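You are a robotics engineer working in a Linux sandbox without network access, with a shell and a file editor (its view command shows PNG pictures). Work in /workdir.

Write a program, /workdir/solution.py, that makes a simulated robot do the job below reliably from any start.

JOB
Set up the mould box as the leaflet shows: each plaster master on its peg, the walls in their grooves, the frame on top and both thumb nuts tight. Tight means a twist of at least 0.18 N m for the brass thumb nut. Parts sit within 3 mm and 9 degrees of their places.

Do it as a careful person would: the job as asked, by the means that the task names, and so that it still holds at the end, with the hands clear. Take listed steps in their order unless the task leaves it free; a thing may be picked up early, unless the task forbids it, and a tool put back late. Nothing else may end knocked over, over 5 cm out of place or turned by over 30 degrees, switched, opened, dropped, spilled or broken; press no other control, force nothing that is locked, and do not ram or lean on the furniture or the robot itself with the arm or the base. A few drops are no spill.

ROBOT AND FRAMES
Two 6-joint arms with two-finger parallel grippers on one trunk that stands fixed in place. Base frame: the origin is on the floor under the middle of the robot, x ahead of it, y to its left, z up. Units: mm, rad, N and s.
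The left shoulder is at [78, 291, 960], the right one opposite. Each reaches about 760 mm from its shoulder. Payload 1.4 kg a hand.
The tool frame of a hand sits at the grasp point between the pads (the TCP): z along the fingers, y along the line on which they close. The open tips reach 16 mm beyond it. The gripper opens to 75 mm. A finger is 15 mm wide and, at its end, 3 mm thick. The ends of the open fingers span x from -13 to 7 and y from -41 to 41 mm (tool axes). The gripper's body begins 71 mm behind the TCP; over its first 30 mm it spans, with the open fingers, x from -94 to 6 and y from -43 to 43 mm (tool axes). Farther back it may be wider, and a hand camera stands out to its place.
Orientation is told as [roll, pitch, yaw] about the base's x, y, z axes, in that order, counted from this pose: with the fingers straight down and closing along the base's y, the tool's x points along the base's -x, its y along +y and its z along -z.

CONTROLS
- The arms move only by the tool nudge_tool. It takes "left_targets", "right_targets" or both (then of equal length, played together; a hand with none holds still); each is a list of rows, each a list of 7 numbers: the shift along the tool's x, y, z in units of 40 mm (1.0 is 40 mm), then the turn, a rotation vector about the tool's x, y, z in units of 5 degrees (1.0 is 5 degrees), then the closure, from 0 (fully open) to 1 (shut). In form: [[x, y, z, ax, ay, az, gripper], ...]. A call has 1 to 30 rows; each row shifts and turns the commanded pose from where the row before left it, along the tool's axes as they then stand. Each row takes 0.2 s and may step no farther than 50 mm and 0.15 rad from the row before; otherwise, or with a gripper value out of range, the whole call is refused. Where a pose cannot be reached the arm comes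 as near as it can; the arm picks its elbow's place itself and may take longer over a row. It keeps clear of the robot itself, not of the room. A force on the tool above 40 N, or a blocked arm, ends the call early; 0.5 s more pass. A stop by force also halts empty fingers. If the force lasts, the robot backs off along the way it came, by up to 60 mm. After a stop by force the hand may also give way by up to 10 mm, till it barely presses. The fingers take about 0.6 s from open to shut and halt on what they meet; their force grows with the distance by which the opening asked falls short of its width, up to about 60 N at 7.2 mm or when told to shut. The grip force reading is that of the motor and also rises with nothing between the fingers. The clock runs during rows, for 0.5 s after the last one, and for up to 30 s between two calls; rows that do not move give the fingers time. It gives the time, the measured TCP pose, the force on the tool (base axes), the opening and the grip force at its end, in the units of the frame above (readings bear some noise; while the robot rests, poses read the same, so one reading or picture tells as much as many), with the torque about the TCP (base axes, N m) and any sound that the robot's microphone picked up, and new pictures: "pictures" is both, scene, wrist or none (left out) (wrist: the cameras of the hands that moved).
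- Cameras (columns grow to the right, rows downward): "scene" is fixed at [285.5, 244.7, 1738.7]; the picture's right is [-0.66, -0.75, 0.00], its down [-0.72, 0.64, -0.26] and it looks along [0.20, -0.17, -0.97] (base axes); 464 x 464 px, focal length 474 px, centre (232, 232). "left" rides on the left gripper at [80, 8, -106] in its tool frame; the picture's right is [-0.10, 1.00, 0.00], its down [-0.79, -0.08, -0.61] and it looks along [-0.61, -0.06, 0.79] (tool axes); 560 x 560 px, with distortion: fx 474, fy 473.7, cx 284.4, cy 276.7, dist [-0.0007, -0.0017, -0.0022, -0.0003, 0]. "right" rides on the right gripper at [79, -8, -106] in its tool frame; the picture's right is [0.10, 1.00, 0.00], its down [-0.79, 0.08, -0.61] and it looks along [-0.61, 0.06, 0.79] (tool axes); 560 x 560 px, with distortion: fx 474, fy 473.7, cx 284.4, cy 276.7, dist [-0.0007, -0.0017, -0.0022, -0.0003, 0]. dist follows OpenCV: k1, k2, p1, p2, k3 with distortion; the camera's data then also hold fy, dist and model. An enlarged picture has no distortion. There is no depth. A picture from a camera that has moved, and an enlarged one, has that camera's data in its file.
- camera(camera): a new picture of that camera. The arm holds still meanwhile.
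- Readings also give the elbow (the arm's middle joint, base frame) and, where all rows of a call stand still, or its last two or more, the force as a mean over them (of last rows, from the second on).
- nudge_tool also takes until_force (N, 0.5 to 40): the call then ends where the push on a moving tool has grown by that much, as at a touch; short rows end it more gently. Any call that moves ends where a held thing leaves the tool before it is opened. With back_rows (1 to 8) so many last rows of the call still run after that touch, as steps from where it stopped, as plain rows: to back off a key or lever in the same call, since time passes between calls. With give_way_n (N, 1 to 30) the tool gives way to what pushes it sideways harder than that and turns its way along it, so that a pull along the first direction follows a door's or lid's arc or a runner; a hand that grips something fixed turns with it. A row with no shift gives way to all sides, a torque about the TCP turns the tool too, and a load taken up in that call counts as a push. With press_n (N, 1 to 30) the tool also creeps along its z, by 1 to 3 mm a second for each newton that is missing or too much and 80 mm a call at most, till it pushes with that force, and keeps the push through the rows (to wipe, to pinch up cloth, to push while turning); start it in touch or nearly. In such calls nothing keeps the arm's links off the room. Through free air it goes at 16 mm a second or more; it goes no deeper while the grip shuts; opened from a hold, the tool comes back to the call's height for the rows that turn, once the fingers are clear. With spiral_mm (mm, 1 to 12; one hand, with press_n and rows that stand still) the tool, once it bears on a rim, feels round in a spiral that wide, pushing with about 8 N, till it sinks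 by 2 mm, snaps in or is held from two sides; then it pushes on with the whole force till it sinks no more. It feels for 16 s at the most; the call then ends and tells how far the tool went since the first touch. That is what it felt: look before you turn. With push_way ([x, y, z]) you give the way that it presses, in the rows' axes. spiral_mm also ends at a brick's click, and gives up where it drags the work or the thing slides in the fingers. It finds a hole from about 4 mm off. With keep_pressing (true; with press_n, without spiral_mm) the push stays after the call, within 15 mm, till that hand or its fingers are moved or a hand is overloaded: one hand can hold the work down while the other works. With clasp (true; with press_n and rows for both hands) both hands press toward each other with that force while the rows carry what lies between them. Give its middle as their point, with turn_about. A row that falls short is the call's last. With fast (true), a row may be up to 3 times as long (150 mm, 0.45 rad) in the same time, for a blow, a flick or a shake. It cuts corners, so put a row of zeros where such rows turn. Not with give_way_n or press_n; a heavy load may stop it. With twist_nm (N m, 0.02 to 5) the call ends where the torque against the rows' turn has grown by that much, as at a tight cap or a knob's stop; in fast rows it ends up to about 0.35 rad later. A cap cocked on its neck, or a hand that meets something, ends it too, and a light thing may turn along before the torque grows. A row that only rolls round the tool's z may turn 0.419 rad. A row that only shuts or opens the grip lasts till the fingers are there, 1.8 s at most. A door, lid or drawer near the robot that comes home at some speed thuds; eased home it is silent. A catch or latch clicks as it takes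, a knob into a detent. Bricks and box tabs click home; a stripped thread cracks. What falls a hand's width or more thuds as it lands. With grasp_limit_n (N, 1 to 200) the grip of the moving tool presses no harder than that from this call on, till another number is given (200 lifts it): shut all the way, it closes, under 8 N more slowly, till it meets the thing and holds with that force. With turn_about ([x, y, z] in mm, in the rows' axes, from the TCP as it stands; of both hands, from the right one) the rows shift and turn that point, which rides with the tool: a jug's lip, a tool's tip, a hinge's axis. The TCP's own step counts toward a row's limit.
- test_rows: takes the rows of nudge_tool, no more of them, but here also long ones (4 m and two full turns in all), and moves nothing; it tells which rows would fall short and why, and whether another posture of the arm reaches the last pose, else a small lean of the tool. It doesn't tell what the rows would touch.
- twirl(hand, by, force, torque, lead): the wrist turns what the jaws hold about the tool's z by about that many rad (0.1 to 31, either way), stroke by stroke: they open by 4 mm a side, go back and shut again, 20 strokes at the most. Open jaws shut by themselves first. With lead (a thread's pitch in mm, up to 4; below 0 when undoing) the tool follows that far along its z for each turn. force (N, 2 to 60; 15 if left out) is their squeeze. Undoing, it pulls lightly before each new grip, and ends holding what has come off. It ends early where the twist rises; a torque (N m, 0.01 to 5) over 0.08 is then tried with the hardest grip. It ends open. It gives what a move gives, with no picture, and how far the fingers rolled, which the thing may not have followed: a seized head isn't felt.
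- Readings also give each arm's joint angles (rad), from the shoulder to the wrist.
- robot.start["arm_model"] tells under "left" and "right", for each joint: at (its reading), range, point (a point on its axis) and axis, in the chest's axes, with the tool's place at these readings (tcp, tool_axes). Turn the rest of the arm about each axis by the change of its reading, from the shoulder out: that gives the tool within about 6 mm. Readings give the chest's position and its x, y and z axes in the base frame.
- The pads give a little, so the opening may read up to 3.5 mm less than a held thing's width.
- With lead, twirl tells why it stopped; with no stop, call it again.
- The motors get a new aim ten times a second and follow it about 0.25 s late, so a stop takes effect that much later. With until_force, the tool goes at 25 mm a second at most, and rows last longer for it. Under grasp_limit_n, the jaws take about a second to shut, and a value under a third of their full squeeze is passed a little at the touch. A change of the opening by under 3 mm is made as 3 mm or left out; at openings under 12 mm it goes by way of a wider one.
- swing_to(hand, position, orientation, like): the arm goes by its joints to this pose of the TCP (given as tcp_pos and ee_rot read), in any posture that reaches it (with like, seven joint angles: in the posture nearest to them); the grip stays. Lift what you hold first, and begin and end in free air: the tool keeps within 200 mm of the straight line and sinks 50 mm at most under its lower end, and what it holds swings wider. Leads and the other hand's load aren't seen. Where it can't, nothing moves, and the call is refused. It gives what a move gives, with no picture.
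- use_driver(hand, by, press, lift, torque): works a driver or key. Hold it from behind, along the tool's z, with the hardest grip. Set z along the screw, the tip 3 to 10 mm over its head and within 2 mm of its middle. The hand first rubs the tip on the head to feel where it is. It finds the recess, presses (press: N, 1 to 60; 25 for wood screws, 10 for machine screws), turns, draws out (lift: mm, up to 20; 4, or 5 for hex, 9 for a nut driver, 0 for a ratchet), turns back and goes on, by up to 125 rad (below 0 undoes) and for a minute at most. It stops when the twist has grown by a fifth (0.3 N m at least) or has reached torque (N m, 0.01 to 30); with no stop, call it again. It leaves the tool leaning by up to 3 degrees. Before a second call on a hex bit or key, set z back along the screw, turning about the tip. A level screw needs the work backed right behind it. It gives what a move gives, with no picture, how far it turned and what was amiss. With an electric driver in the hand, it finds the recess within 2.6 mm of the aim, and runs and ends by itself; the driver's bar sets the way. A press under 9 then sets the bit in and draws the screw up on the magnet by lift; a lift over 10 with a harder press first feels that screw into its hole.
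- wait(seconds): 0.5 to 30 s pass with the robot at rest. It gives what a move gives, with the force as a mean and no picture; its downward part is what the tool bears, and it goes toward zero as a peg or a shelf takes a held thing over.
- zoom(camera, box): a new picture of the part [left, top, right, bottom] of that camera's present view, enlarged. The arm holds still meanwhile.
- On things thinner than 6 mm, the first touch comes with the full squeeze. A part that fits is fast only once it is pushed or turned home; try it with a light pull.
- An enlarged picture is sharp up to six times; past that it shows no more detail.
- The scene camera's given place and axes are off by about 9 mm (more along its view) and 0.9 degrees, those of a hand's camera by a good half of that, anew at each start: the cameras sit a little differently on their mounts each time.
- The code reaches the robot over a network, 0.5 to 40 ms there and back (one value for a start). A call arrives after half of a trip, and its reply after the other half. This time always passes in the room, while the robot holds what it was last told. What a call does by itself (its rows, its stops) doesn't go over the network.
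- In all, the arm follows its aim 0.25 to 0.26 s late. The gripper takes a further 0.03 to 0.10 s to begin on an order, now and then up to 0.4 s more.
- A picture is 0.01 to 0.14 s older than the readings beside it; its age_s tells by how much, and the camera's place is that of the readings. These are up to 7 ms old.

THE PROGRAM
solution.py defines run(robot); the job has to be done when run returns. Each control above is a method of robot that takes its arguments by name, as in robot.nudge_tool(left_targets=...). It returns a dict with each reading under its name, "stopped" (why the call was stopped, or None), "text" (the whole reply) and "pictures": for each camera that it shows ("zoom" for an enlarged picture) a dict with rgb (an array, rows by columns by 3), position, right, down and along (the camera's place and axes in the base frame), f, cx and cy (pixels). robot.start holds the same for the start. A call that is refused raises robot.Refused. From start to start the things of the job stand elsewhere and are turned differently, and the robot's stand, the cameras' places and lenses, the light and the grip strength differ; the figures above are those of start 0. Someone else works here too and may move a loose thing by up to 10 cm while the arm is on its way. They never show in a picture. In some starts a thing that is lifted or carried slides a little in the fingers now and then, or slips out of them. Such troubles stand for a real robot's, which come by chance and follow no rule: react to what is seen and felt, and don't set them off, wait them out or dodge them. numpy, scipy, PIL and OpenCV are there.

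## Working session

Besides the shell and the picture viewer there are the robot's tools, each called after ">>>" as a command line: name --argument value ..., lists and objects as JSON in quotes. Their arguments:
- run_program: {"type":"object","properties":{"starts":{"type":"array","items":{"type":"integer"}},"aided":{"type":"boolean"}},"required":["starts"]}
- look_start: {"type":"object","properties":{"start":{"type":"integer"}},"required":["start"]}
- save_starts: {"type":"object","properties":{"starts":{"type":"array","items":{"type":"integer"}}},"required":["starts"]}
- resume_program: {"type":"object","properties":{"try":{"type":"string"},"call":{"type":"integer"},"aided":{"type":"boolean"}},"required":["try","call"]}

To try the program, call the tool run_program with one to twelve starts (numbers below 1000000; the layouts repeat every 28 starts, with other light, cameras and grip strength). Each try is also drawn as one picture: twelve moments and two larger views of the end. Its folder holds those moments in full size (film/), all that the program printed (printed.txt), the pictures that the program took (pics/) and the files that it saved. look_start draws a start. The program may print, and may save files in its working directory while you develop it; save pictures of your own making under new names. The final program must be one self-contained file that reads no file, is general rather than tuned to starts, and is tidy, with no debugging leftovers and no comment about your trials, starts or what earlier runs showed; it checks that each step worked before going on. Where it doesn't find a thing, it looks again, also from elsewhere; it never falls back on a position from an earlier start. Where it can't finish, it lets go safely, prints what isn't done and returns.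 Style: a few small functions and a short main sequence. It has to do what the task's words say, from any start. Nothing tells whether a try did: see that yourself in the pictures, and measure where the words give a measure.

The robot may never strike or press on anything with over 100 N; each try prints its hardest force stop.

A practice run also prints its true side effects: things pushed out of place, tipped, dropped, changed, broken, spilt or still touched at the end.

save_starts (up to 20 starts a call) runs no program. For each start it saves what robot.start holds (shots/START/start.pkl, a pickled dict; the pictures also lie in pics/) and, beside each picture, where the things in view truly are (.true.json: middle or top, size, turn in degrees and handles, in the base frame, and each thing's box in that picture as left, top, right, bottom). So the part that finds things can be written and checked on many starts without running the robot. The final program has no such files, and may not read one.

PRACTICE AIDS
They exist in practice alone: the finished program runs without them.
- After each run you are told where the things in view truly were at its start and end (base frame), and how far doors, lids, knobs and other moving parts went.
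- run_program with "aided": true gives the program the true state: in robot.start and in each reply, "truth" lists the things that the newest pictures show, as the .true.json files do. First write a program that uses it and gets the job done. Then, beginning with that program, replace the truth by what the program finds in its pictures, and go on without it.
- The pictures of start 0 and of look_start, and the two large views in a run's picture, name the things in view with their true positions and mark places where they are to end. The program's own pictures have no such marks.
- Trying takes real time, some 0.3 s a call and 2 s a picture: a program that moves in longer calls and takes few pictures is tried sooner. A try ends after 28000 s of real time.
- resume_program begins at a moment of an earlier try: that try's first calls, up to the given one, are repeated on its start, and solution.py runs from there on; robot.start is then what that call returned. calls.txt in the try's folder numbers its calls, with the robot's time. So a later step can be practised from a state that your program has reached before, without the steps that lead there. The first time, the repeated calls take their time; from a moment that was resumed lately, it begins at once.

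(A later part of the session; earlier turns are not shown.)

```bash
cd /workdir && cat src/h_skills.py src/h_znuts.py
```

```text
# ---------------------------------------------------------------- seeing from near by

IN_HAND, FRAME_IN_HAND = (1.0, 0.3, 1.5, 0.008, 0.03, 0.015), (1.0, 0.5, 1.5, 0.03, 0.03, 0.015)


def sight(bench, view, thing, reach, spread=STANDING, others=()):
    """Corrects a thing's pose by a view, with other guesses if it fits poorly; tells whether it shows."""
    T, score = bench.fit(thing, thing.T, [view], spread, reach)
    enough, loyalty = (0.6, 0.12) if thing is bench.plate else (SEEN, 0.03)
    if score < 0.75 and len(others):
        U, other = best(bench.fit(thing, U, [view], spread, reach) for U in others)
        T, score = (U, other) if other > score + loyalty else (T, score)
    note(" sight", thing.name, gap(thing.T, T)[:3], np.degrees(gap(thing.T, T)[3:]), "s", score, versus(Thing(thing.name, thing.shape, T)))  #dbg
    show(view, [(thing.shape, T)], bench.solids(thing))  #dbg
    if score > enough:
        thing.put(T, thing.base)
    return score > enough


def seek(bench, view, thing, reach=5):
    """Finds a thing near the place where it was; the plate may be too well hidden to tell."""
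    if thing is bench.plate and visible_edges(PLATE, thing.T, view, bench.solids(thing)).sum() < 45:
        note(" plate hidden")  #dbg
        return sight(bench, view, thing, 3)
    if thing.shape in SMALL_SHAPES:
        others = [scan(thing.shape, thing.T, [view], 12, bench.solids(thing))]
    else:
        others = thing.T @ flat(*(np.r_[ring(7, 6), ring(14, 12)] if thing is bench.plate else ring(8, 6)).T, 0, 0)
    expect(sight(bench, view, thing, reach, others=others), f"the {thing.name} is not where it was", Lost)


def slid_poses(arm, T, along, down, turns):
    """A load's pose T after it has slid in the fingers in each of these ways, and how unlikely that is."""
    pad = arm.tool @ pose(PAD)
    ahead = np.cross(pad[:3, 1], -UP)
    ways = np.array(list(itertools.product(along, down, turns)))
    turned = {turn: nudged(pad, [0, 0, 0, 0, turn, 0]) @ inv(pad) @ T for turn in turns}
    return np.array([pose(x * ahead - z * UP) @ turned[turn] for x, z, turn in ways]), abs(ways) @ [0.1, 0.006, 0.7]


def fit_load(bench, arm, view):
    """Finds by its edges how the load lies in the fingers."""
    thing = bench.load(arm)
    spread = FRAME_IN_HAND if thing is bench.frame else IN_HAND
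    first = arm.tool @ thing.gripped
    T, score = bench.fit(thing, first, [view], spread, 2.5)
    if score < (0.65 if thing.shape in SMALL_SHAPES else 0.93):
        turns = (0,) if thing.shape in SMALL_SHAPES else (0, -0.12, 0.12) + (-0.3, 0.3) * (score < 0.7)
        guesses = slid_poses(arm, thing.T, (0,), (0, 3, 6, 9, 13), turns)[0]
        U, other = best(bench.fit(thing, U, [view], spread, 2.5) for U in guesses)
        note(" SLID" if other > max(0.6, score + 0.08) else " slid?", gap(thing.T, U)[:3], np.degrees(gap(thing.T, U)[3:]), "s", score, other)  #dbg
        if other > max(0.6, score + 0.08):
            T, score = U, other
    note(" load", thing.name, gap(thing.T, T)[:3], np.degrees(gap(thing.T, T)[3:]), "s", score, versus(Thing(thing.name, thing.shape, T)))  #dbg
    show(view, [(thing.shape, T)], bench.solids(thing))  #dbg
    if score > SEEN:
        (thing.hold if norm(gap(first, T) * [1, 1, 1, 40, 40, 40]) > 1.6 else thing.put)(T, arm)


def relief(view, points):
    """The picture's slopes at each set of points, scaled so that the product of two sets tells their likeness."""
    gy, gx = np.gradient(cv2.GaussianBlur(np.log(view.rgb.astype("f4").mean(2) + 10), (0, 0), 1.5))
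    slope = np.dstack([gx, gy]) / (np.hypot(gx, gy)[..., None] + 0.01)
    values = view.sample(slope, view.project(points)).reshape(*points.shape[:-2], -1)
    values -= values.mean(-1, keepdims=True)
    return values / (norm(values)[..., None] + 1e-9)


def note_looks(thing, view):
    """Notes the pattern of a small load's face."""
    points = np.concatenate([skin(box + [[0], [0.4]], 0.8) for box in thing.shape.boxes])
    points = points[view.shows(at(thing.T, points), [box_planes(thing.T, box) for box in thing.shape.boxes])]
    points = np.random.default_rng(0).permutation(points)[:900]
    thing.gripped, thing.looks = thing.local, (points, relief(view, at(thing.T, points)))


def track_load(arm, thing, view):
    """Finds by its pattern how a small load has slid since that was noted; tells whether the pattern shows."""
    first, (points, pattern) = thing.gripped, thing.looks
    poses, unlikely = slid_poses(arm, arm.tool @ first, np.arange(-3, 4) * 0.6, np.arange(-2, 40) * 0.5, np.arange(-3, 4) * 0.07)
    likeness = relief(view, points @ poses[:, :3, :3].transpose(0, 2, 1) + poses[:, None, :3, 3]) @ pattern
    k = np.argmax(likeness - unlikely)
    note(" load" if unlikely[k] < 0.01 else " load SLID", thing.name, gap(arm.tool @ first, poses[k])[:3], np.degrees(gap(arm.tool @ first, poses[k])[3:]), "ncc", likeness[k], likeness[unlikely.argmin()], versus(Thing(thing.name, thing.shape, poses[k])))  #dbg
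    if likeness[k] > 0.3:
        thing.put(poses[k], arm)
    show(view, [(thing.shape, thing.T)], ())  #dbg
    return likeness[k] > 0.3


def check_load(bench, arm, view):
    """Makes sure that the hand still holds its load, and finds out how it lies in the fingers."""
    thing = bench.load(arm)
    expect(arm.width > thing.width - 3, f"the {thing.name} slipped out of the fingers", Lost)
    if not (thing.looks and track_load(arm, thing, view)):
        fit_load(bench, arm, view)
        if thing.shape in SMALL_SHAPES:
            note_looks(thing, view)


# ---------------------------------------------------------------- picking and placing

def come_over(bench, arm, T):
    bench.park(bench.other(arm))
    arm.closure = 0.0
    bench.carry(arm, raised(T, 55))


def aim_anew(bench, plan, guide, reach):
    """Looks at a thing or at what it rides on, and returns the tool pose for its grip."""
    seek(bench, bench.look(plan.arm), guide, reach)
    moved = gap(plan.start, plan.thing.T)
    expect(norm(moved[:3]) < 8 and (plan.thing.shape.period < 1 or abs(moved[5]) < 0.15), f"the {plan.thing.name} has moved")
    return plan.thing.T @ plan.grip.T


def come_round(bench, plan, guide):
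    """Lowers the open fingers round a thing."""
    thing, arm, g = plan.thing, plan.arm, plan.grip
    thing.put(plan.start, thing.base)
    bench.handled = thing.shape
    come_over(bench, arm, thing.T @ g.T)
    points, T = bench.points(thing), aim_anew(bench, plan, guide, 5)
    extra = max(g.extra * np.array([1, 0.8, 0.6]), key=lambda e: min(room_above(points, T, g.width + e), e / 2 + 0.1))
    top = TABLE + PLATE_TOP if thing is bench.plate else at(thing.T, thing.shape.skin)[:, 2].max()
    least = max(top + 5 - at(T, TIPS)[:, 2].min(), 11)
    height = next((h for h in np.arange(least, 32, 7) if clearance(points, raised(T, h), g.width + extra) > 7), 32)
    arm.closure = 1 - min(g.width + extra, JAW) / JAW
    arm.go(raised(T, height), 12)
    arm.settle(raised(T, height), PAD, (1.5, 4.0, 0.03), 3)
    T = aim_anew(bench, plan, guide, 3)
    arm.settle(raised(T, height - 2), PAD, (min(extra / 7, 1.8), 4.0, 0.025), 4)
    arm.go(raised(T, 1), 5)
    if thing is bench.plate and gap(T, arm.tool)[2] > 2.5:
        arm.stir(raised(T, -2), 0.03)
    arm.settle(T, PAD, (1.8, 1.3, 0.03), 3)


def grasp(bench, plan, force):
    """Shuts the fingers on a thing where it stands, and returns its pose in the hand."""
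    thing, arm, g = plan.thing, plan.arm, plan.grip
    note("GRASP", thing.name, arm.name, "cost", plan.cost, "at", thing.T[:2, 3], "lean", np.arccos(-g.T[2, 2]), "to", plan.goal[:2, 3])  #dbg
    come_round(bench, plan, bench.plate if thing.shape is SHORT_WALL and thing.base is bench.plate else thing)
    miss = inv(arm.tool @ pose(PAD)) @ thing.T @ g.T @ pose(PAD)
    arm.grip(0, grasp_limit_n=force)
    note("  grasp miss", miss[:3, 3], np.degrees(rotvec(miss[:3, :3])))  #dbg
    expect(abs(arm.width - g.width) < 3.5, f"the fingers missed the {thing.name}", Lost)
    thing.width = arm.width
    squared = pose(PAD + miss[:3, 3] * [1, 0, 1], rot(rotvec(miss[:3, :3]) * [0, 1, 0]))
    return squared @ pose(-PAD) @ inv(g.held)


def pick(bench, plan):
    """Takes a thing and lifts it a little."""
    thing, arm = plan.thing, plan.arm
    held = grasp(bench, plan, 25 if thing.shape in SMALL_SHAPES else 45)
    thing.hold(arm.tool @ held, arm)
    if thing.shape in SMALL_SHAPES:
        view = bench.look(arm)
        sight(bench, view, thing, 2.5, IN_HAND)
        note_looks(thing, view)
    arm.go(raised(arm.tool, 24), 12)
    check_load(bench, arm, bench.look(arm))


def let_go(arm, thing, T, base=None, extra=RELEASE):
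    """Eases the arm, opens the fingers and lifts them off."""
    thing.put(T, base)
    arm.ease()
    arm.grip(arm.width + extra + 0.5)
    arm.go(raised(arm.tool, 40), 14)


def put_down(bench, plan):
    """Stands the load on what lies under the plan's goal."""
    thing, arm, level = plan.thing, plan.arm, plan.goal[2, 3]
    bench.carry(arm, raised(plan.goal @ inv(thing.local), 26))
    check_load(bench, arm, bench.look(arm))
    arm.go(raised(plan.goal @ inv(thing.local), 13), 8)
    arm.settle(raised(plan.goal @ inv(thing.local), 10), thing.local[:3, 3], (4, 4, 0.03), 3)
    check_load(bench, arm, bench.look(arm))
    landed = pose((*thing.T[:2, 3], level), plan.goal[:3, :3])
    for depth in (1.5, 4):
        if thing.T[2, 3] > level + 1:
            arm.go(raised(landed @ inv(thing.local), -depth), 3, False)
            note("  put at height", thing.T[2, 3] - level, "tilt", np.degrees(np.arccos(min(thing.T[2, 2], 1))))  #dbg
    let_go(arm, thing, pose((*thing.T[:2, 3], level), plan.goal[:3, :3]), extra=16)


def slide(bench, plan, body):
    """Slides a body over the table."""
    arm = plan.arm
    grasp(bench, plan, 55)
    held, whole = inv(body.T) @ arm.tool, gap(body.T, plan.goal)
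    poses = slides(body.T, plan.goal, int(norm(whole[:3]) / 12 + abs(whole[5]) / 0.1) + 3)
    arm.follow([arm.towards(T @ held) for T in poses[1:]], False)
    note("  slid; miss", gap(arm.tool, plan.goal @ held)[:3], np.degrees(gap(arm.tool, plan.goal @ held)[3:]), "F", arm.push)  #dbg
    let_go(arm, body, levelled(arm.tool @ inv(held), TABLE), extra=min(plan.grip.extra, 12))
    arm.grip(JAW)
    seek(bench, bench.look(arm), plan.thing)


# ---------------------------------------------------------------- seating

BESIDE = (0, 4)
RIMS = {SHORT_WALL: WALL_TOP, LONG_WALL: PLATE_TOP, FRAME: STUD_TOP, NUT: STUD_TOP}


def off_seat(bench, thing, seat):
    """The shift and the turn of a thing from its seat."""
    return gap(np.eye(4), inv(bench.plate.T @ seat) @ thing.T)


def height_over(bench, thing, seat):
    """How high the highest corner of a thing's foot is over its seat."""
    foot = np.c_[oblong(*thing.shape.size[:2]), np.zeros(4)]
    return at(inv(bench.plate.T @ seat) @ thing.T, foot)[:, 2].max()


def over_seat(bench, arm, seat, height, offset=(0, 0)):
    """The tool pose that holds the load at a height over its seat, shifted along the tool's x and y."""
    return pose(arm.tool[:3, :2] @ offset) @ raised(bench.plate.T @ seat, height) @ inv(bench.load(arm).local)


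def observe(bench, arm):
    view = bench.look(arm)
    check_load(bench, arm, view)
    seek(bench, view, bench.plate, 4)


def line_up(bench, arm, seat, rim, offset):
    """Brings the load to just above a rim, in line with its seat."""
    thing = bench.load(arm)
    above = rim + 2.7 + thing.shape.size[0] / 45
    arm.go(over_seat(bench, arm, seat, above + 4, offset))
    observe(bench, arm)
    arm.settle(over_seat(bench, arm, seat, above, offset), thing.local[:3, 3], (0.5, 1.3, 0.01), 5)
    note("  before", off_seat(bench, thing, seat)[:3], np.degrees(off_seat(bench, thing, seat)[3:]))  #dbg


def lower_in(bench, arm, seat):
    """Lowers the load past the rim of its seat, stirring where it catches, and returns the offset that let it in.

    One try lands beside the seat on purpose, to tell by touch how low the load hangs in the fingers.
    """
    thing = bench.load(arm)
    rim = RIMS.get(thing.shape, PEG_TOP) - seat[2, 3]
    bench.carry(arm, over_seat(bench, arm, seat, rim + 30))
    observe(bench, arm)
    for attempt, offset in enumerate(((0, 0), (0, 0), BESIDE, (0, 0), (1, 0), (-1, 0), (2, 0), (-2, 0))):
        line_up(bench, arm, seat, rim, offset)
        arm.go(over_seat(bench, arm, seat, rim - 5.5, offset), 3, False)
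        if rim - 3.5 < height_over(bench, thing, seat) < rim - 1.5 and offset != BESIDE:
            arm.go(over_seat(bench, arm, seat, rim - 8.5, offset), 3, False)
        note("  landed", off_seat(bench, thing, seat)[:3], np.degrees(off_seat(bench, thing, seat)[3:]), rim - height_over(bench, thing, seat))  #dbg
        if height_over(bench, thing, seat) > rim - 3.5 and offset != BESIDE:
            arm.stir(over_seat(bench, arm, seat, rim - 5.5, offset), 0.035 + 0.004 * attempt)
        observe(bench, arm)
        off = off_seat(bench, thing, seat)
        note("  TRY", attempt, thing.name, off[:3], np.degrees(off[3:]), "depth", rim - height_over(bench, thing, seat), "F", arm.push[:3])  #dbg
        beside = offset == BESIDE and norm(off[:2]) > 2
        if height_over(bench, thing, seat) < rim - 2.8 and not beside:
            return offset[0], 0
        if off[2] > rim + 1.5 or beside and off[2] > rim - 2.8:
            thing.hold(raised(thing.T, rim - off[2]), arm)
    raise Trouble(f"the {thing.name} would not go in")


def press_home(bench, arm, seat, offset):
    """Presses the load down to its seat; where it sticks, it is lifted and lined up anew.

    Tells whether it surely went all the way.
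    """
    thing = bench.load(arm)

    def sticks():
        return height_over(bench, thing, seat) > 2.8 or off_seat(bench, thing, seat)[2] > 1.5

    for attempt in range(4):
        if attempt or norm(off_seat(bench, thing, seat)[:2]) > 2.5 + abs(offset[0]):
            line_up(bench, arm, seat, 6, offset)
        arm.go(over_seat(bench, arm, seat, -4, offset), 6, False)
        if sticks():
            note("  stuck at", height_over(bench, thing, seat), off_seat(bench, thing, seat)[:3])  #dbg
            arm.stir(over_seat(bench, arm, seat, -6, offset), 0.03 + 0.005 * attempt)
            observe(bench, arm)
        note("  down", off_seat(bench, thing, seat)[:3], np.degrees(off_seat(bench, thing, seat)[3:]), "F", arm.push[:3])  #dbg
        if not sticks() or attempt and height_over(bench, thing, seat) < 4:
            return not sticks()
    raise Trouble(f"the {thing.name} would not go down")


def look_at_seat(bench, view, thing, home=True):
    """Looks how a part sits on the plate; tells whether it shows."""
    wall = thing.shape in (LONG_WALL, SHORT_WALL)
    thing.put(bench.plate.T @ thing.seat, bench.plate)
    spread = (0.4, 0.4, 0.2 if home else 1.0, 0.1, 0.01, 0.005) if wall else (1.5, 1.5, 1.5, 0.03, 0.03, 0.05)
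    seen = sight(bench, view, thing, 3, spread, thing.T @ AMISS.get(thing.shape, NO_POSES))
    off = off_seat(bench, thing, thing.seat)  #dbg
    note("  SITS", thing.name, seen, off[:3], np.degrees(off[3:]), versus(thing))  #dbg
    return seen


def straighten(bench, wall):
    """Shuts the fingers on the top of a wall that leans in its groove, which stands it upright."""
    wall.put(bench.plate.T @ wall.seat, bench.plate)
    plan = cheapest(ways(bench, wall, wall.T, TOP_GRIPS))
    note("STRAIGHTEN", wall.name, plan.cost)  #dbg
    expect(plan.cost < HOPELESS, f"a leaning {wall.name} is out of reach")
    come_round(bench, plan, bench.plate)
    plan.arm.grip(0, grasp_limit_n=10)
    let_go(plan.arm, wall, bench.plate.T @ wall.seat, bench.plate, 14)
    return bench.look(plan.arm)


def keep_upright(bench, view):
    """Straightens the long walls on the plate, unless a view shows them upright."""
    for wall in (t for t in bench.all_of(LONG_WALL) if t.seat is not None):
        for tries in itertools.count():
            if view and look_at_seat(bench, view, wall) and abs(wall.T[2, 1]) < 0.07:
                break
            expect(tries < 3, "a long wall will not stand upright")
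            view = straighten(bench, wall)
            seek(bench, view, bench.plate)


def seat_part(bench, plan, seat):
    """Puts the load in its seat, lets go and looks how it sits."""
    thing, arm = plan.thing, plan.arm
    turned = inv(bench.plate.T) @ plan.goal
    home = press_home(bench, arm, turned, lower_in(bench, arm, turned))
    let_go(arm, thing, bench.plate.T @ seat, bench.plate)
    thing.seat = seat
    view = bench.look(arm)
    sight(bench, view, bench.plate, 4)
    note("SEATED", thing.name)  #dbg
    seen = look_at_seat(bench, view, thing, home)
    if not (seen and near_seat(thing, seat)):
        thing.seat = None
        expect(seen, f"the {thing.name} is not in its seat", Lost)
        pick(bench, cheapest(ways(bench, thing, thing.T, SEATING_GRIPS, RELEASE)))
        raise Trouble(f"the {thing.name} did not sit right")
    thing.local = seat
    if bench.frame.seat is None:
        keep_upright(bench, view)


# ---------------------------------------------------------------- the thumb nuts

FREE_TURNS, MOST_TURNS, SNUG, TIGHT, ROUND_NUT = 5.0, 8.0, 0.13, 0.26, 50.0


def on_nut(nut, yaw, dz=0.0):
    return flat(*nut.T[:2, 3], yaw, nut.T[2, 3] + dz) @ SEATING_GRIPS[NUT][0].T


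def widest_stroke(bench, arm, nut):
    """The yaws at which an arm's widest clockwise stroke on a nut begins and ends."""
    points = bench.points(nut)

    def free(yaw):
        return min(arm.slack(on_nut(nut, yaw, dz)) for dz in (-30, 15)) > 3 and clearance(points, on_nut(nut, yaw, 3), ROUND_NUT) > 6

    run = max((list(run) for ok, run in itertools.groupby(np.arange(3.4, -3.4, -0.1), free) if ok), key=len, default=[0])
    return run[0], run[-1]


def round_nut(arm, nut, start, end, dz=0.0):
    return np.array([arm.towards(on_nut(nut, yaw, dz)) for yaw in np.linspace(start, end, int(abs(end - start) / 0.125) + 2)])


def take_nut(bench, arm, nut, yaw):
    """Shuts the fingers on a nut that they stand round; where the nut has moved, so has the plate."""
    view = bench.look(arm)
    sight(bench, view, bench.plate, 3)
    local, was = nut.local, nut.T
    seek(bench, view, nut)
    bench.plate.put(pose(gap(was, nut.T)[:3]) @ bench.plate.T)
    nut.local = local
    nutline(bench, arm, nut, nut.seat, "nut")  #dbg
    arm.settle(on_nut(nut, yaw), PAD, (1.0, 1.3, 0.03), 4)
    arm.grip(0, grasp_limit_n=55)
    expect(abs(arm.width - 26.5) < 3, "the fingers missed a thumb nut", Lost)


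def stroke(arm, nut, yaw, last, twist):
    """Turns a nut toward the last yaw or till it takes a twist, pressing the plate to the table; returns the yaw reached."""
    depth, felt = 0.0, [0.0, 0.0 if nut.turns < FREE_TURNS - 1 else 0.1]
    while yaw > last + 0.01 and nut.twist < twist:
        press, step = (24, 0.15) if max(felt[-2:]) > 0.08 else (12, 0.6)
        while arm.push[2] < press - 5 and depth < 2.2 * press:
            depth += min(press - arm.push[2], 15)
            arm.grind(round_nut(arm, nut, yaw, yaw, -depth))
        step = min(step, yaw - last)
        arm.grind(round_nut(arm, nut, yaw, yaw - step, -depth))
        yaw, nut.turns = yaw - step, nut.turns + step / (2 * np.pi)
        if nut.turns < FREE_TURNS - 1:
            arm.idle_twists.append(arm.push[5])
        felt.append(arm.push[5] - np.median(arm.idle_twists))
        nut.twist = min(felt[-2:]) if len(felt) > 3 else 0.0
    note("  NUT turns", nut.turns, "depth", depth, "F", arm.push[:3], "idle", np.median(arm.idle_twists), (np.array(felt[2:]) * 100).astype(int))  #dbg
    arm.ease()
    arm.grip(ROUND_NUT)
    nut.local = raised(nut.seat, -min(nut.turns, THREAD))
    return yaw


def screw(bench, nut, turns, twist):
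    """Screws a nut down, stroke by stroke, till it has made so many turns or takes a twist."""
    strokes = {arm: widest_stroke(bench, arm, nut) for arm in bench.arms}
    arm = max(strokes, key=lambda a: np.ptp(strokes[a]))
    first, last = strokes[arm]
    note("NUT", arm.name, first, last)  #dbg
    expect(first > last, "a thumb nut is out of reach")
    come_over(bench, arm, on_nut(nut, first))
    seek(bench, bench.look(arm), bench.plate)
    arm.closure = 1 - ROUND_NUT / JAW
    arm.go(on_nut(nut, first, 18))
    arm.go(on_nut(nut, first), 6)
    while True:
        take_nut(bench, arm, nut, first)
        yaw = stroke(arm, nut, first, max(last, first - 2 * np.pi * (turns - nut.turns)), twist)
        if nut.twist >= twist or nut.turns > turns - 0.02:
            return arm.go(raised(arm.tool, 40), 14)
        arm.follow(round_nut(arm, nut, yaw, first)[1:])


def tighten(bench):
    """Runs both nuts down before either is drawn tight, since one alone would lever the frame up."""
    a, b = bench.all_of(NUT)
    for nut, turns, twist in ((a, FREE_TURNS, SNUG), (b, MOST_TURNS, SNUG), (a, MOST_TURNS, TIGHT), (b, MOST_TURNS, TIGHT)):
        if nut.twist < twist and nut.turns < turns - 0.02:
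            screw(bench, nut, turns, twist)
            checkpoint(bench, "screwed")  #dbg
        if turns == MOST_TURNS and nut.twist < twist:
            nut.turns = FREE_TURNS
            raise Trouble("a thumb nut does not draw tight")
```

```bash
cd /workdir && cat src/h_zz_fallen.py src/i_main.py src/dbg.py; cat dev/build.sh; cat dev/e15.py; cat dev/e20.py
```

```text
# ---------------------------------------------------------------- fallen things

EXTENTS = {WALL_BLOCK: (38, 13, 19), DOUBLE_STEP: (25, 25, 22), COLUMN: (21, 21, 24), FLOOR: (25, 25, 12), NUT: (27, 27, 15)}
UPRIGHT, UPSIDE_DOWN = [np.eye(4)], [spun(0, np.pi), spun(1, np.pi)]
ON_SIDE = [spun(axis, way * np.pi / 2) for axis in (0, 1) for way in (1, -1)]
FINE_STEPS = np.array(list(itertools.product(np.arange(-9, 10, 3.0), repeat=3)))
LAID = pose((0, 22, 3)) @ spun(0, np.pi / 2)
FACES = {FRAME: [(FRAME, np.eye(4), (0, 8, 16, 32, 52, 62))]}
FACES.update({wall: [(wall, np.eye(4), (0, 10, 19)), (Shape(lid(oblong(wall.size[0], 22), 6), [], [block(wall.size[0], 22, 0, 6)], BLUE, np.pi), LAID, (0, 10, 20, 34, 48))]
              for wall in (LONG_WALL, SHORT_WALL)})
TILTS = [np.eye(4), *(spun(axis, angle) for axis in (0, 1) for angle in (-0.6, -0.25, 0.25, 0.6))]
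FREELY = (4, 4, 4, 0.2, 0.2, 0.2)


def middle_of(shape):
    return UP * shape.size[2] / 2


def corners_of(shape):
    return middle_of(shape) + CORNERS * EXTENTS[shape] / 2


def pinches(bench, thing):
    """The ways to take a small thing across one of its axes, from all round it and at three depths."""
    points, axes = bench.points(thing), zip(EXTENTS[thing.shape], (spun(2, np.pi / 2), np.eye(4), spun(0, np.pi / 2)))
    for (width, axis), angle, flip, short in itertools.product(axes, np.arange(36) * np.pi / 18, (0, np.pi), (0, 4, 8)):
        held = pose(middle_of(thing.shape)) @ axis @ spun(1, angle) @ spun(2, flip) @ pose(-PAD - UP * short)
        T = thing.T @ held
        for arm in bench.arms if T[2, 2] < -0.6 and abs(T[2, 1]) < 0.6 else ():
            cost = effort(arm, T, width + 12, points)
            if cost < HOPELESS:
                yield Plan(cost + short / 4 + 3 * abs(T[2, 1]), thing, arm, Grip(held, held, width, 16, 0), thing.T, None)


def postures(picks, rests):
    """The picks with each pose over a spot from which their thing comes to one of the rests."""
    for pick, rest, short in itertools.product(picks, rests, (0, -0.17, 0.17, -0.35, 0.35)):
        shape, held = pick.thing.shape, pick.grip.held
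        U = rest @ pose(R=rot(held[:3, 1] * short)) @ pose(-middle_of(shape))
        tool = U @ held
        if tool[2, 2] < -0.75 and abs(tool[2, 1]) < 0.3:
            lowest = min(at(U, corners_of(shape))[:, 2].min(), at(tool, TIPS)[:, 2].min() - 2)
            yield pick._replace(cost=pick.cost + 9 * abs(short) + 3 * (1 + tool[2, 2]), goal=raised(U, -lowest))


def righting_plan(bench, thing, picks):
    """The best way to put a small thing on a free spot: on its foot, or else where it can be tipped from its side."""
    points, goal = bench.points(thing), bench.plate.T @ bench.seat_for(thing)

    def with_tipping(plan):
        middle, yaw = (*plan.goal[:2, 3], TABLE + 12), np.arctan2(plan.goal[1, 2], plan.goal[0, 2])
        tools = [downward(middle, yaw + turn, lean) @ pose(-PAD) for turn, lean in ((np.pi, 0.7), (0, -0.6))]
        return plan._replace(cost=plan.cost + min(effort(arm, T, 45, points) for arm in bench.arms for T in tools))

    for rests in (UPRIGHT, ON_SIDE, UPSIDE_DOWN):
        plans = list(relays(bench, thing, goal, sorted(postures(picks, rests), key=lambda pick: pick.cost)[:12]))
        if plans:
            return cheapest(map(with_tipping, plans) if rests is ON_SIDE else plans)
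    return cheapest([])


def look_closely(bench, point):
    """Pictures of a point from near by, from sides as different as the free hands reach."""
    points, solids, options, chosen = bench.points(), bench.solids(), [], []
    for arm, yaw, lean, back in itertools.product(bench.arms, np.arange(-6, 7) * 0.45, (0, 0.3, 0.6), (70, 120, 180)):
        T = downward(point, yaw, lean) @ pose(-UP * back)
        eye = (T @ arm.mount)[:3, 3]
        if not bench.load(arm) and arm.slack(T) > 10 and clearance(points, T, JAW) > 20:
            blocked = hidden(eye, point + CORNERS * 5, solids).mean()
            options.append((arm, T, (eye - point) / norm(eye - point), back / 300 + blocked + abs(lean - 0.3) / 5))
    for _ in range(min(4, len(options))):
        chosen.append(max(options, key=lambda o: min([norm(o[2] - c[2]) for c in chosen] + [0.8]) - o[3]))
    views = []
    for arm, T, _, _ in sorted(chosen, key=lambda o: (o[0].side, yaw_of(o[1]))):
        come_over(bench, arm, raised(T, -55))
        views.append(bench.look(arm))
    return views


def socket_shows(T, views, solids):
    """Above zero if a master's socket shows where pose T has it, below zero if it ought to but doesn't."""
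    points = at(T, np.c_[np.r_[ring(2, 8), ring(5.6, 8)], np.zeros(16)])
    facing = [v for v in views if (T[:3, 3] - v.T[:3, 3]) @ T[:3, 2] > 0.2 * norm(T[:3, 3] - v.T[:3, 3]) and v.shows(points, solids).all()]
    greys = [v.sample(v.rgb, v.project(points)).mean(1) for v in facing]
    return np.mean([min(1 - grey[:8].mean() / grey[8:].mean(), 0.4) - 0.15 for grey in greys] or [0])


def find_lying(shape, point, views, solids):
    """The pose and the score of a small thing that lies any way up near a point."""
    centred = pose(middle_of(shape))

    def refined(T):
        T, score = fit(shape, T, views, FREELY, 3, solids, T @ centred)
        sunk = max(TABLE - 2.5 - at(T, shape.edges[:, 0])[:, 2].min(), 0)
        return T, score - sunk / 10 + 0.03 * T[2, 2] + (shape is not NUT) * socket_shows(T, views, solids)

    poses = [pose(point) @ spun(2, yaw) @ spun(0, tilt) @ spun(2, turn) @ inv(centred)
             for tilt in np.arange(7) * np.pi / 6 for turn in np.arange(0, shape.period - 0.01, np.pi / 2)
             for yaw in np.arange(0, 2 * np.pi if 0 < tilt < 3 else min(shape.period, np.pi / 2), np.pi / 12)]
    likely = sorted((stands_out(shape, T, FINE_STEPS, views, solids) for T in poses), key=lambda found: -found[1])[:16]
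    T = best(refined(T) for T, _ in likely)[0]
    return best(refined(T @ centred @ rest @ inv(centred)) for rest in UPRIGHT + ON_SIDE + UPSIDE_DOWN)


def unexplained(bench, thing, view):
    """How much each pixel has a thing's colour, unless it shows a known thing of like colour."""
    red, _, blue = np.moveaxis(view.smooth, -1, 0)
    grey, yellow = view.smooth.min(2), (red - blue) / (red + blue + 14)
    if thing.shape is NUT:
        likeness, alike = (yellow - 0.38) / 0.17, (BRASS,)
    elif thing.shape.colours is BLUE:
        likeness, alike = (-yellow - 0.12) / 0.12, (BLUE,)
    else:
        mat = view.sample(grey, view.project(np.c_[view.lines[:, :2], np.full(len(view.lines), MAT)])) if len(view.lines) else 255
        likeness, alike = (grey / min(3 * np.median(mat), 250) - 0.62) / 0.38, (PLASTER, METAL)
    likeness = likeness.clip(0, 1).astype("f4")
    for t in (t for t in bench.things if t is not thing and t.found and any(t.shape.colours is c for c in alike)):
        for middle, half in t.shape.boxes:
            cv2.fillConvexPoly(likeness, cv2.convexHull(view.project(at(t.T, middle + CORNERS * (half + 2))).astype("i4")), 0)
    return likeness


def likely_spots(bench, thing, views, allowed):
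    """Points at which the views agree on a blob of a small thing's colour, on the table or on top of other things."""
    tops = np.full(MAP.shape[:2], TABLE)
    for t in (t for t in bench.things if t is not thing):
        for middle, half in t.shape.boxes:
            x, y, z = at(t.T, middle)
            tops = np.maximum(tops, (z + half[2]) * (abs((MAP - (x, y)) @ t.T[:2, :2]) < half[:2]).all(2))
    heights, supports = TABLE + np.array([8, 15, 22, 29, 36, 45, 66]), cv2.dilate(tops, np.ones((9, 9)))
    pictures, scores = [np.dstack([unexplained(bench, thing, v) * v.clear, v.clear]) for v in views], []
    for z in heights:
        points = np.dstack([MAP, np.full(MAP.shape[:2], z)])
        total, weight = np.moveaxis(sum(v.sample(p, v.project(points)) / norm(points - v.T[:3, 3])[..., None] ** 2 for v, p in zip(views, pictures)), -1, 0)
        share = total / (weight + 1e-6)
        blob = cv2.GaussianBlur(share, (0, 0), 2.5) - cv2.GaussianBlur(share, (0, 0), 12)
        scores.append(blob * allowed * (z > tops + 3) * (z < supports + 18))
    scores = np.array(scores)
    note("  spots", [(*(MAP[p] - [-12, 15]).round().tolist(), heights[scores[(..., *p)].argmax()].item(), round(scores[(..., *p)].max().item(), 2)) for p in peaks(scores.max(0), 3, 26)])  #dbg
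    return [np.r_[MAP[p], heights[scores[(..., *p)].argmax()]] for p in peaks(scores.max(0), 3, 26) if scores[(..., *p)].max() > 0.08]


def fit_freely(bench, thing, T, views, reach):
    return fit(thing.shape, T, views, (8, 8, 8, 0.25, 0.25, 0.15), reach, bench.solids(thing), pose(at(T, middle_of(thing.shape))))


def likely_pose(bench, thing, views):
    """The pose of the frame or a wall that fits the views best: on the table or on other things, level or tilted."""
    colours, fits = {view: unexplained(bench, thing, view) for view in views}, []
    inner = np.concatenate([middle + (skin([0 * half, half]) * [0.8, 0.8, 0.8]) for middle, half in thing.shape.boxes])
    allowed = bench.anywhere() & ~covered([(t.shape, t.T) for t in bench.things if t is not thing and t.shape.colours is thing.shape.colours], 3)
    for shape, place, heights in FACES[thing.shape]:
        for level, tilt in itertools.product([find_flat(shape, views, TABLE + z, allowed)[0][0] for z in heights], TILTS):
            near, middle = nearest_views(views, level, 4), level @ pose(middle_of(shape))
            T, score = fit_freely(bench, thing, middle @ tilt @ inv(middle) @ level @ place, near, 8)
            share = np.mean([view.sample(colours[view], view.project(at(T, inner))) for view in near] or [0])
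            fits.append((T, score * min(share + 0.3, 1)))
    FITS[:] = sorted(fits, key=lambda found: -found[1])  #dbg
    return best(fits)[0]


def inspect(bench, thing, spot):
    """Looks from near by how a small thing lies at a spot; tells whether it does."""
    views, solids = look_closely(bench, spot), bench.solids(thing)
    spots = views and likely_spots(bench, thing, views, norm(MAP - spot[:2]) < 40)
    T, score = find_lying(thing.shape, spots[0], views, solids) if spots else (NOWHERE, 0)
    note("INSPECT", thing.name, spot, score, "tilt", np.degrees(np.arccos(T[2, 2])), at(T, middle_of(thing.shape)) - [-12.3, 15.3, 0], versus(Thing(thing.name, thing.shape, T)))  #dbg
    for view in views: show(view, [(thing.shape, T)], solids)  #dbg
    if score > SEEN:
        thing.put(levelled(T, TABLE) if stands(T) else T)
    return score > SEEN


def stands(T):
    return T[2, 2] > 0.99 and T[2, 3] < TABLE + 2.5


def look_for_fallen(bench, views):
    """Looks closely for the small things that didn't show, and at those like the one that was handled last."""
    for thing in bench.small():
        if thing.base is None and (thing.shape is bench.handled or not thing.found):
            any(inspect(bench, thing, spot) for spot in likely_spots(bench, thing, views, bench.anywhere()))


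def stand_up(bench, thing):
    """Tips a small thing from face to face till it stands on the table."""
    for tips in itertools.count():
        if not stands(thing.T):
            expect(inspect(bench, thing, at(thing.T, middle_of(thing.shape))), f"the {thing.name} rolled away", Lost)
        if stands(thing.T):
            return
        expect(tips < 6, f"the {thing.name} will not stand upright")
        plan = relay_plan(bench, thing, bench.plate.T @ bench.seat_for(thing)) if thing.T[2, 2] > 0.95 else cheapest([])
        relay(bench, plan if plan.arm else righting_plan(bench, thing, list(pinches(bench, thing))))


# ---------------------------------------------------------------- the job

MOST_TROUBLES = 12


def relay(bench, plan):
    expect(plan.arm, "a part is out of reach", Lost)
    pick(bench, plan)
    put_down(bench, plan)


def drag(bench, body, planner, plate=None):
    """Takes the small things out of a body's way and slides it."""
    plan, in_the_way = planner()
    for _ in range(6):
        if in_the_way:
            thing = min(in_the_way, key=lambda t: t.T[0, 3])
            goal = (plan.goal if body is bench.plate else bench.plate.T) @ bench.seat_for(thing)
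            relay(bench, relay_plan(bench, thing, goal, [(body.shape, T) for T in slides(body.T, plan.goal)]))
            plan, in_the_way = planner()
    expect(plan.arm and not in_the_way, f"the {body.name} can't be moved")
    slide(bench, plan, body)


def slide_holder(bench, distance):
    before = bench.holder.T
    drag(bench, bench.holder, lambda: holder_plan(bench, distance))
    bench.pulled -= (inv(before) @ bench.holder.T)[1, 3]


def bring_plate(bench):
    """Slides the plate to where the hands reach it well, unless it stands there."""
    for _ in range(3):
        cost = seating_cost(bench, bench.plate.T, MARGIN / 2)
        if cost < bench.station_cost + 3 or cost < station_plan(bench)[0].cost + 0.5:
            bench.station_cost = min(cost, HOPELESS / 2)
            return
        drag(bench, bench.plate, lambda: station_plan(bench))


def unblock(bench, thing):
    """Moves what keeps the hands from a thing."""
    def free_without(*others):
        return cheapest(ways(bench, thing, thing.T, FETCHING_GRIPS, without=others)).cost < HOPELESS

    near = sorted((t for t in bench.small() if t is not thing), key=lambda t: norm(gap(t.T, thing.T)[:2]))
    for count in (1, 2):
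        if near and free_without(*near[:count]):
            goal = bench.plate.T @ bench.seat_for(near[0])
            return relay(bench, relay_plan(bench, near[0], goal, [(PLATE, thing.T), (HOLDER, thing.T)]))
    walls = bench.riders(bench.holder)
    expect(len(walls) > 1 and free_without(bench.holder, *walls, *near), f"the {thing.name} is out of reach", Lost)
    slide_holder(bench, -max(holder_too_far(bench), 60))


def fetch(bench, shape, seat):
    """Brings a part of this shape within reach of one grip from its seat, and returns that plan."""
    parts = [t for t in bench.loose() if t.shape is shape and t.found]
    expect(parts, "a part can't be found", Lost)
    if shape is SHORT_WALL and len(parts) == 1 and parts[0].base is bench.holder and bench.pulled > 15:
        slide_holder(bench, bench.pulled)
    if shape is SHORT_WALL and bench.pulled > 15:
        parts = [max(parts, key=lambda t: t.T[0, 3])]
    for _ in range(5):
        plan = cheapest(direct_plan(bench, t, bench.plate.T @ seat) for t in parts)
        if plan.cost < (HOPELESS if shape is FRAME else 5):
            break
        detour = relay_plan(bench, plan.thing, bench.plate.T @ seat)
        if holder_too_far(bench) > 25 and plan.thing.base is bench.holder:
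            slide_holder(bench, -holder_too_far(bench))
        elif plan.cost > HOPELESS and not detour.arm:
            unblock(bench, plan.thing)
        elif plan.cost > HOPELESS or shape in SMALL_SHAPES and detour.cost < plan.cost:
            relay(bench, detour)
        else:
            break
    plan = cheapest(direct_plan(bench, t, bench.plate.T @ seat) for t in parts)
    expect(plan.cost < HOPELESS, f"the {plan.thing.name} is out of reach")
    return plan


def clear_hand(bench, arm, keep_load):
    """Lifts a hand out of whatever it was doing; a load that it may not keep is stood on the table."""
    thing = bench.load(arm)
    if thing and arm.width < thing.width - 3:
        thing.put(NOWHERE)
    if not bench.load(arm) and arm.width < JAW - 2:
        arm.ease()
        arm.grip(min(arm.width + 12, JAW))
    arm.go(raised(arm.tool, max(TABLE + 130 - arm.tool[2, 3], 0)), 14)
    if bench.load(arm) and not keep_load:
        goal = bench.plate.T @ bench.seat_for(thing)
        held = held_plan(bench, arm, goal)._replace(cost=0, goal=np.eye(4))
        plan = righting_plan(bench, thing, [held]) if thing.shape in SMALL_SHAPES else cheapest(relays(bench, thing, goal, [held]))
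        if thing is bench.frame:
            plan = cheapest([plan, held_plan(bench, arm, raised(bench.rest.T, REST_TOP))])
        expect(plan.arm, f"there is no room to stand the {thing.name}")
        put_down(bench, plan)


def fill_seat(bench, shape, seat):
    """Seats the part that a hand still holds, or else fetches one."""
    for arm in filter(bench.load, bench.arms):
        plan = held_plan(bench, arm, bench.plate.T @ seat)
        if plan.thing.shape is shape and plan.cost < HOPELESS:
            return seat_part(bench, plan, seat)
        clear_hand(bench, arm, False)
    for thing in (t for t in bench.small() if t.base is None):
        stand_up(bench, thing)
    if not any(t.shape is LONG_WALL for t in bench.riders(bench.plate)):
        bring_plate(bench)
    plan = fetch(bench, shape, seat)
    pick(bench, plan)
    checkpoint(bench, "picked " + plan.thing.name)  #dbg
    seat_part(bench, plan, seat)


def assemble(bench):
    """Fills the seats in the leaflet's order and tightens the nuts."""
    while bench.open_seats():
        fill_seat(bench, *bench.open_seats()[0])
        checkpoint(bench, "seated")  #dbg
    tighten(bench)


def work(bench, lost=True):
    """Assembles the box, beginning with a look round, and looks round again whenever a thing is lost."""
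    failed_at = []
    while len(failed_at) < MOST_TROUBLES:
        try:
            for arm in bench.arms if failed_at else ():
                clear_hand(bench, arm, failed_at.count(failed_at[-1]) % 2)
            if lost:
                look_for_fallen(bench, bench.survey())
                checkpoint(bench, "survey")  #dbg
            if bench.frame.seat is None and not any(map(bench.load, bench.arms)):
                keep_upright(bench, None)
            return assemble(bench)
        except (Trouble, bench.left.robot.Refused) as trouble:
            note("TROUBLE", str(trouble))  #dbg
            checkpoint(bench, "trouble")  #dbg
            print(f"Trying again: {trouble}.")
            failed_at.append(len(bench.open_seats()))
            for arm in bench.arms:
                arm.failed.append(arm.sent_to)
            lost = isinstance(trouble, Lost) or failed_at.count(failed_at[-1]) > 1


def finish(bench):
    """Takes the hands away and tells what isn't done."""
    for arm in bench.arms:
        with contextlib.suppress(Trouble, arm.robot.Refused):
            clear_hand(bench, arm, False)
            bench.park(arm)
    undone = [f"the {t.name} is not in its place" for t in bench.loose() if any(t.shape is shape for shape, _ in SEATS)]
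    undone += ["a thumb nut is not tight" for nut in bench.all_of(NUT) if nut.twist < TIGHT]
    print("Not done: " + "; ".join(undone) + "." if undone else "The mould box is set up.")


def run(robot):
    robot = Spy(robot)  #dbg
    bench = Bench(robot)
    work(bench)
    finish(bench)
    note("END", robot.t)  #dbg
import pickle, time
np.set_printoptions(precision=1, suppress=True, linewidth=220)
_LOG = open("log.txt", "w")
_V = []
FITS = []
_MOVES = []
_ROBOT = []
def note(*a):
    f = lambda x: round(float(x), 2) if isinstance(x, (float, np.floating)) else "(" + ",".join("%g" % (round(float(v), 1) + 0) for v in x) + ")" if isinstance(x, np.ndarray) and x.ndim == 1 else x
    print("%d" % _ROBOT[0].calls if _ROBOT else "", *map(f, a), file=_LOG, flush=True)
def keep_view(arm, view, before, found):
    n = len(_V); _V.append(1); view.n = n
    cv2.imwrite(f"v{n:03d}.png", view.rgb[:, :, ::-1])
    pickle.dump(dict(K=view.K, dist=view.dist, T=view.T, name=arm.name, q=arm.q, width=arm.width, tool=arm.tool, mount=arm.mount, told=arm.told,
                     found=found is not None, truth=_ROBOT[0].truth if _ROBOT else None), open(f"v{n:03d}.pkl", "wb"))
    g = gap(before, view.T)
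    if view.f < 500: note(" VIEW", n, "" if found else "NOGRID", gap(before @ inv(arm.mount), arm.tool)[:3])
class Spy:
    def __init__(s, robot):
        s.robot, s.calls, s.t, s.start, s.Refused = robot, 0, robot.start["t"], robot.start, robot.Refused
        s.truth = robot.start.get("truth"); _ROBOT[:] = [s]
    def __getattr__(s, name):
        def call(**k):
            r = getattr(s.robot, name)(**k); s.calls += 1; s.t = r.get("t", s.t)
            if r.get("truth") and r.get("pictures"): s.truth = r["truth"]
            odd = [l for l in r["text"].split("\n") if not l.startswith(("left_", "right_", "t:", "chest", "head pan", "truth", "stops so far")) and "joints allow" not in l]
            if name not in ("camera", "zoom") and (odd or r.get("stopped")): note("TEXT", name, odd)
            return r
        return call
def truly(name, k=0):
    t = [t for t in _ROBOT[0].truth or [] if name in t["name"]]
    return t[k] if len(t) > k else None

import os, sys
def save(b, name):
    shapes = {id(v): k for k, v in globals().items() if isinstance(v, Shape)}
    ref = lambda o: None if o is None else o.name if isinstance(o, Arm) else b.things.index(o)
    st = dict(arms=[{k: v for k, v in a.__dict__.items() if k != "robot"} for a in b.arms],
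              things=[(t.name, shapes[id(t.shape)], t.local, ref(t.base), {k: v for k, v in t.__dict__.items() if k not in ("name", "shape", "local", "base")}) for t in b.things],
              rest={k: v for k, v in b.__dict__.items() if isinstance(v, (np.ndarray, float))}, named={k: b.things.index(v) for k, v in b.__dict__.items() if isinstance(v, Thing)}, calls=_ROBOT[0].calls)
    pickle.dump(st, open(f"ck_{_ROBOT[0].calls}.pkl", "wb")); note("CHECKPOINT", name); pickle.dump(_MOVES, open("moves.pkl", "wb"))
def restore(robot, path):
    st = pickle.load(open(path, "rb")); b = Bench.__new__(Bench); b.arms = []
    for d in st["arms"]:
        a = Arm.__new__(Arm); a.failed = []; a.sent_to = np.eye(4); a.lead, a.kick, a.idle_twists = 0.8 * STICTION, STICTION.copy(), [0.12]; a.__dict__.update(d); a.robot = robot; b.arms.append(a)
    b.arms = b.left, b.right = tuple(b.arms); b.pulled = 0.0; b.surveys = 1; b.handled = None; b.__dict__.update(st["rest"])
    b.things = [Thing(n, globals()[s], T) for n, s, T, _, _ in st["things"]]
    for t, (*_, r, extra) in zip(b.things, st["things"]):
        t.base = None if r is None else getattr(b, r) if isinstance(r, str) else b.things[r]; t.__dict__.update(extra)
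        if t.seat is not None: t.seat = next(s for sh, s in SEATS if sh is t.shape and np.allclose(s[:2], t.seat[:2]))
    for k, i in st["named"].items(): setattr(b, k, b.things[i])
    if robot: robot.calls = st["calls"]
    return b
def show(view, items, solids=()):
    pickle.dump([([k for k, v in globals().items() if v is sh][0], T, visible_edges(sh, T, view, solids)) for sh, T in items], open(f"o{view.n:03d}_{len(os.listdir('.'))}.pkl", "wb"))
def versus(thing):
    key = {"plate": "plate", "long wall": "long mould", "short wall": "short mould", "column": "column", "frame": "clamping"}.get(thing.name, thing.name)
    c = [t for t in _ROBOT[0].truth or [] if key in t["name"] and "centre" in t]
    if not c: return "-"
    mid = at(thing.T, [0, 0, thing.shape.size[2] / 2]) - [-12.3, 15.3, 0]
    t = min(c, key=lambda t: norm(mid - t["centre"]))
    return "T[%.1f,%.1f,%.1f y%.0f t%s]" % (*(mid - t["centre"]), np.degrees(wrap(yaw_of(thing.T) - np.radians(t.get("yaw", 0)), thing.shape.period)), t.get("tilt"))
def here(): return os.getcwd().split("start")[-1].split("_")[0]
def checkpoint(b,name): save(b,name)
def nutline(b,arm,thing,turned,tag):
    if not _ROBOT[0].truth: return
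    t=min([t for t in _ROBOT[0].truth if 'nut' in t['name']],key=lambda t:norm(np.subtract(t['centre'],at(b.plate.T@turned,[0,0,7]))));p=truly('plate')
    note(tag,'nut',t['centre'],t['yaw'],'tilt',t['tilt'],t['foot_top_z'],'plate',p and (p['centre'][:2],p['yaw']),'tool',gap(b.plate.T@turned,arm.tool)[:3],'q5',arm.q[5],'F',arm.push[:3],'Mz %.2f'%arm.push[5],'t',_ROBOT[0].t)
#!/bin/bash
# build.sh [experiment file] : dev build with logging;  build.sh final : the clean program
cd /workdir
if [ "$1" = final ]; then cat src/[a-z]_*.py | grep -v '#dbg$' > solution.py
else cat src/[a-z]_*.py src/dbg.py $1 > solution.py; fi
python3 -m py_compile solution.py && rm -rf __pycache__
MOST_TROUBLES=4
def let_slip(b, arm, T, k):
    rows = arm.rows
    def cut(aims):
        r = rows(aims); j = min(k, len(r) - 5)
        for row in r[j:]: row[6] = float(1 - (arm.width + 4) / JAW)
        return r[:j + 4]
    arm.rows = cut
    try: b.carry(arm, T)
    except Trouble: pass
    del arm.rows
    arm.closure = float(1 - (arm.width + 8) / JAW); arm.ease()
def run(robot):
    robot = Spy(robot); b = Bench(robot); b.survey(); bring_plate(b)
    r = np.random.default_rng(int(here()))
    for k in [0, 1, 2, 3, 9, 10, 4, 6, 8]:
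        shape, seat = SEATS[k]
        try:
            plan = fetch(b, shape, seat); pick(b, plan); arm, t = plan.arm, plan.thing
            turned = inv(b.plate.T) @ plan.goal; rim = RIMS.get(shape, PEG_TOP) - seat[2, 3]
            let_slip(b, arm, over_seat(b, arm, turned, rim + 30), int(r.integers(2, 8)))
            t.put(NOWHERE); at_ = arm.tool[:3, 3] - [-12.3, 15.3, 0]
            arm.go(raised(arm.tool, 80)); b.park(arm); robot.camera(camera="scene")
            key = {"long wall": "long mould", "short wall": "short mould", "frame": "clamping"}.get(t.name, t.name)
            note("DROP", t.name, at_.round(), [(u["centre"], u.get("tilt"), u.get("yaw")) for u in robot.truth if key in u["name"]])
        except Trouble as e:
            note("TROUBLE", str(e))
            for arm in b.arms: clear_hand(b, arm, False)
    b.look_round(b.left, 0); b.look_round(b.right, 0); checkpoint(b, "dropped")
```

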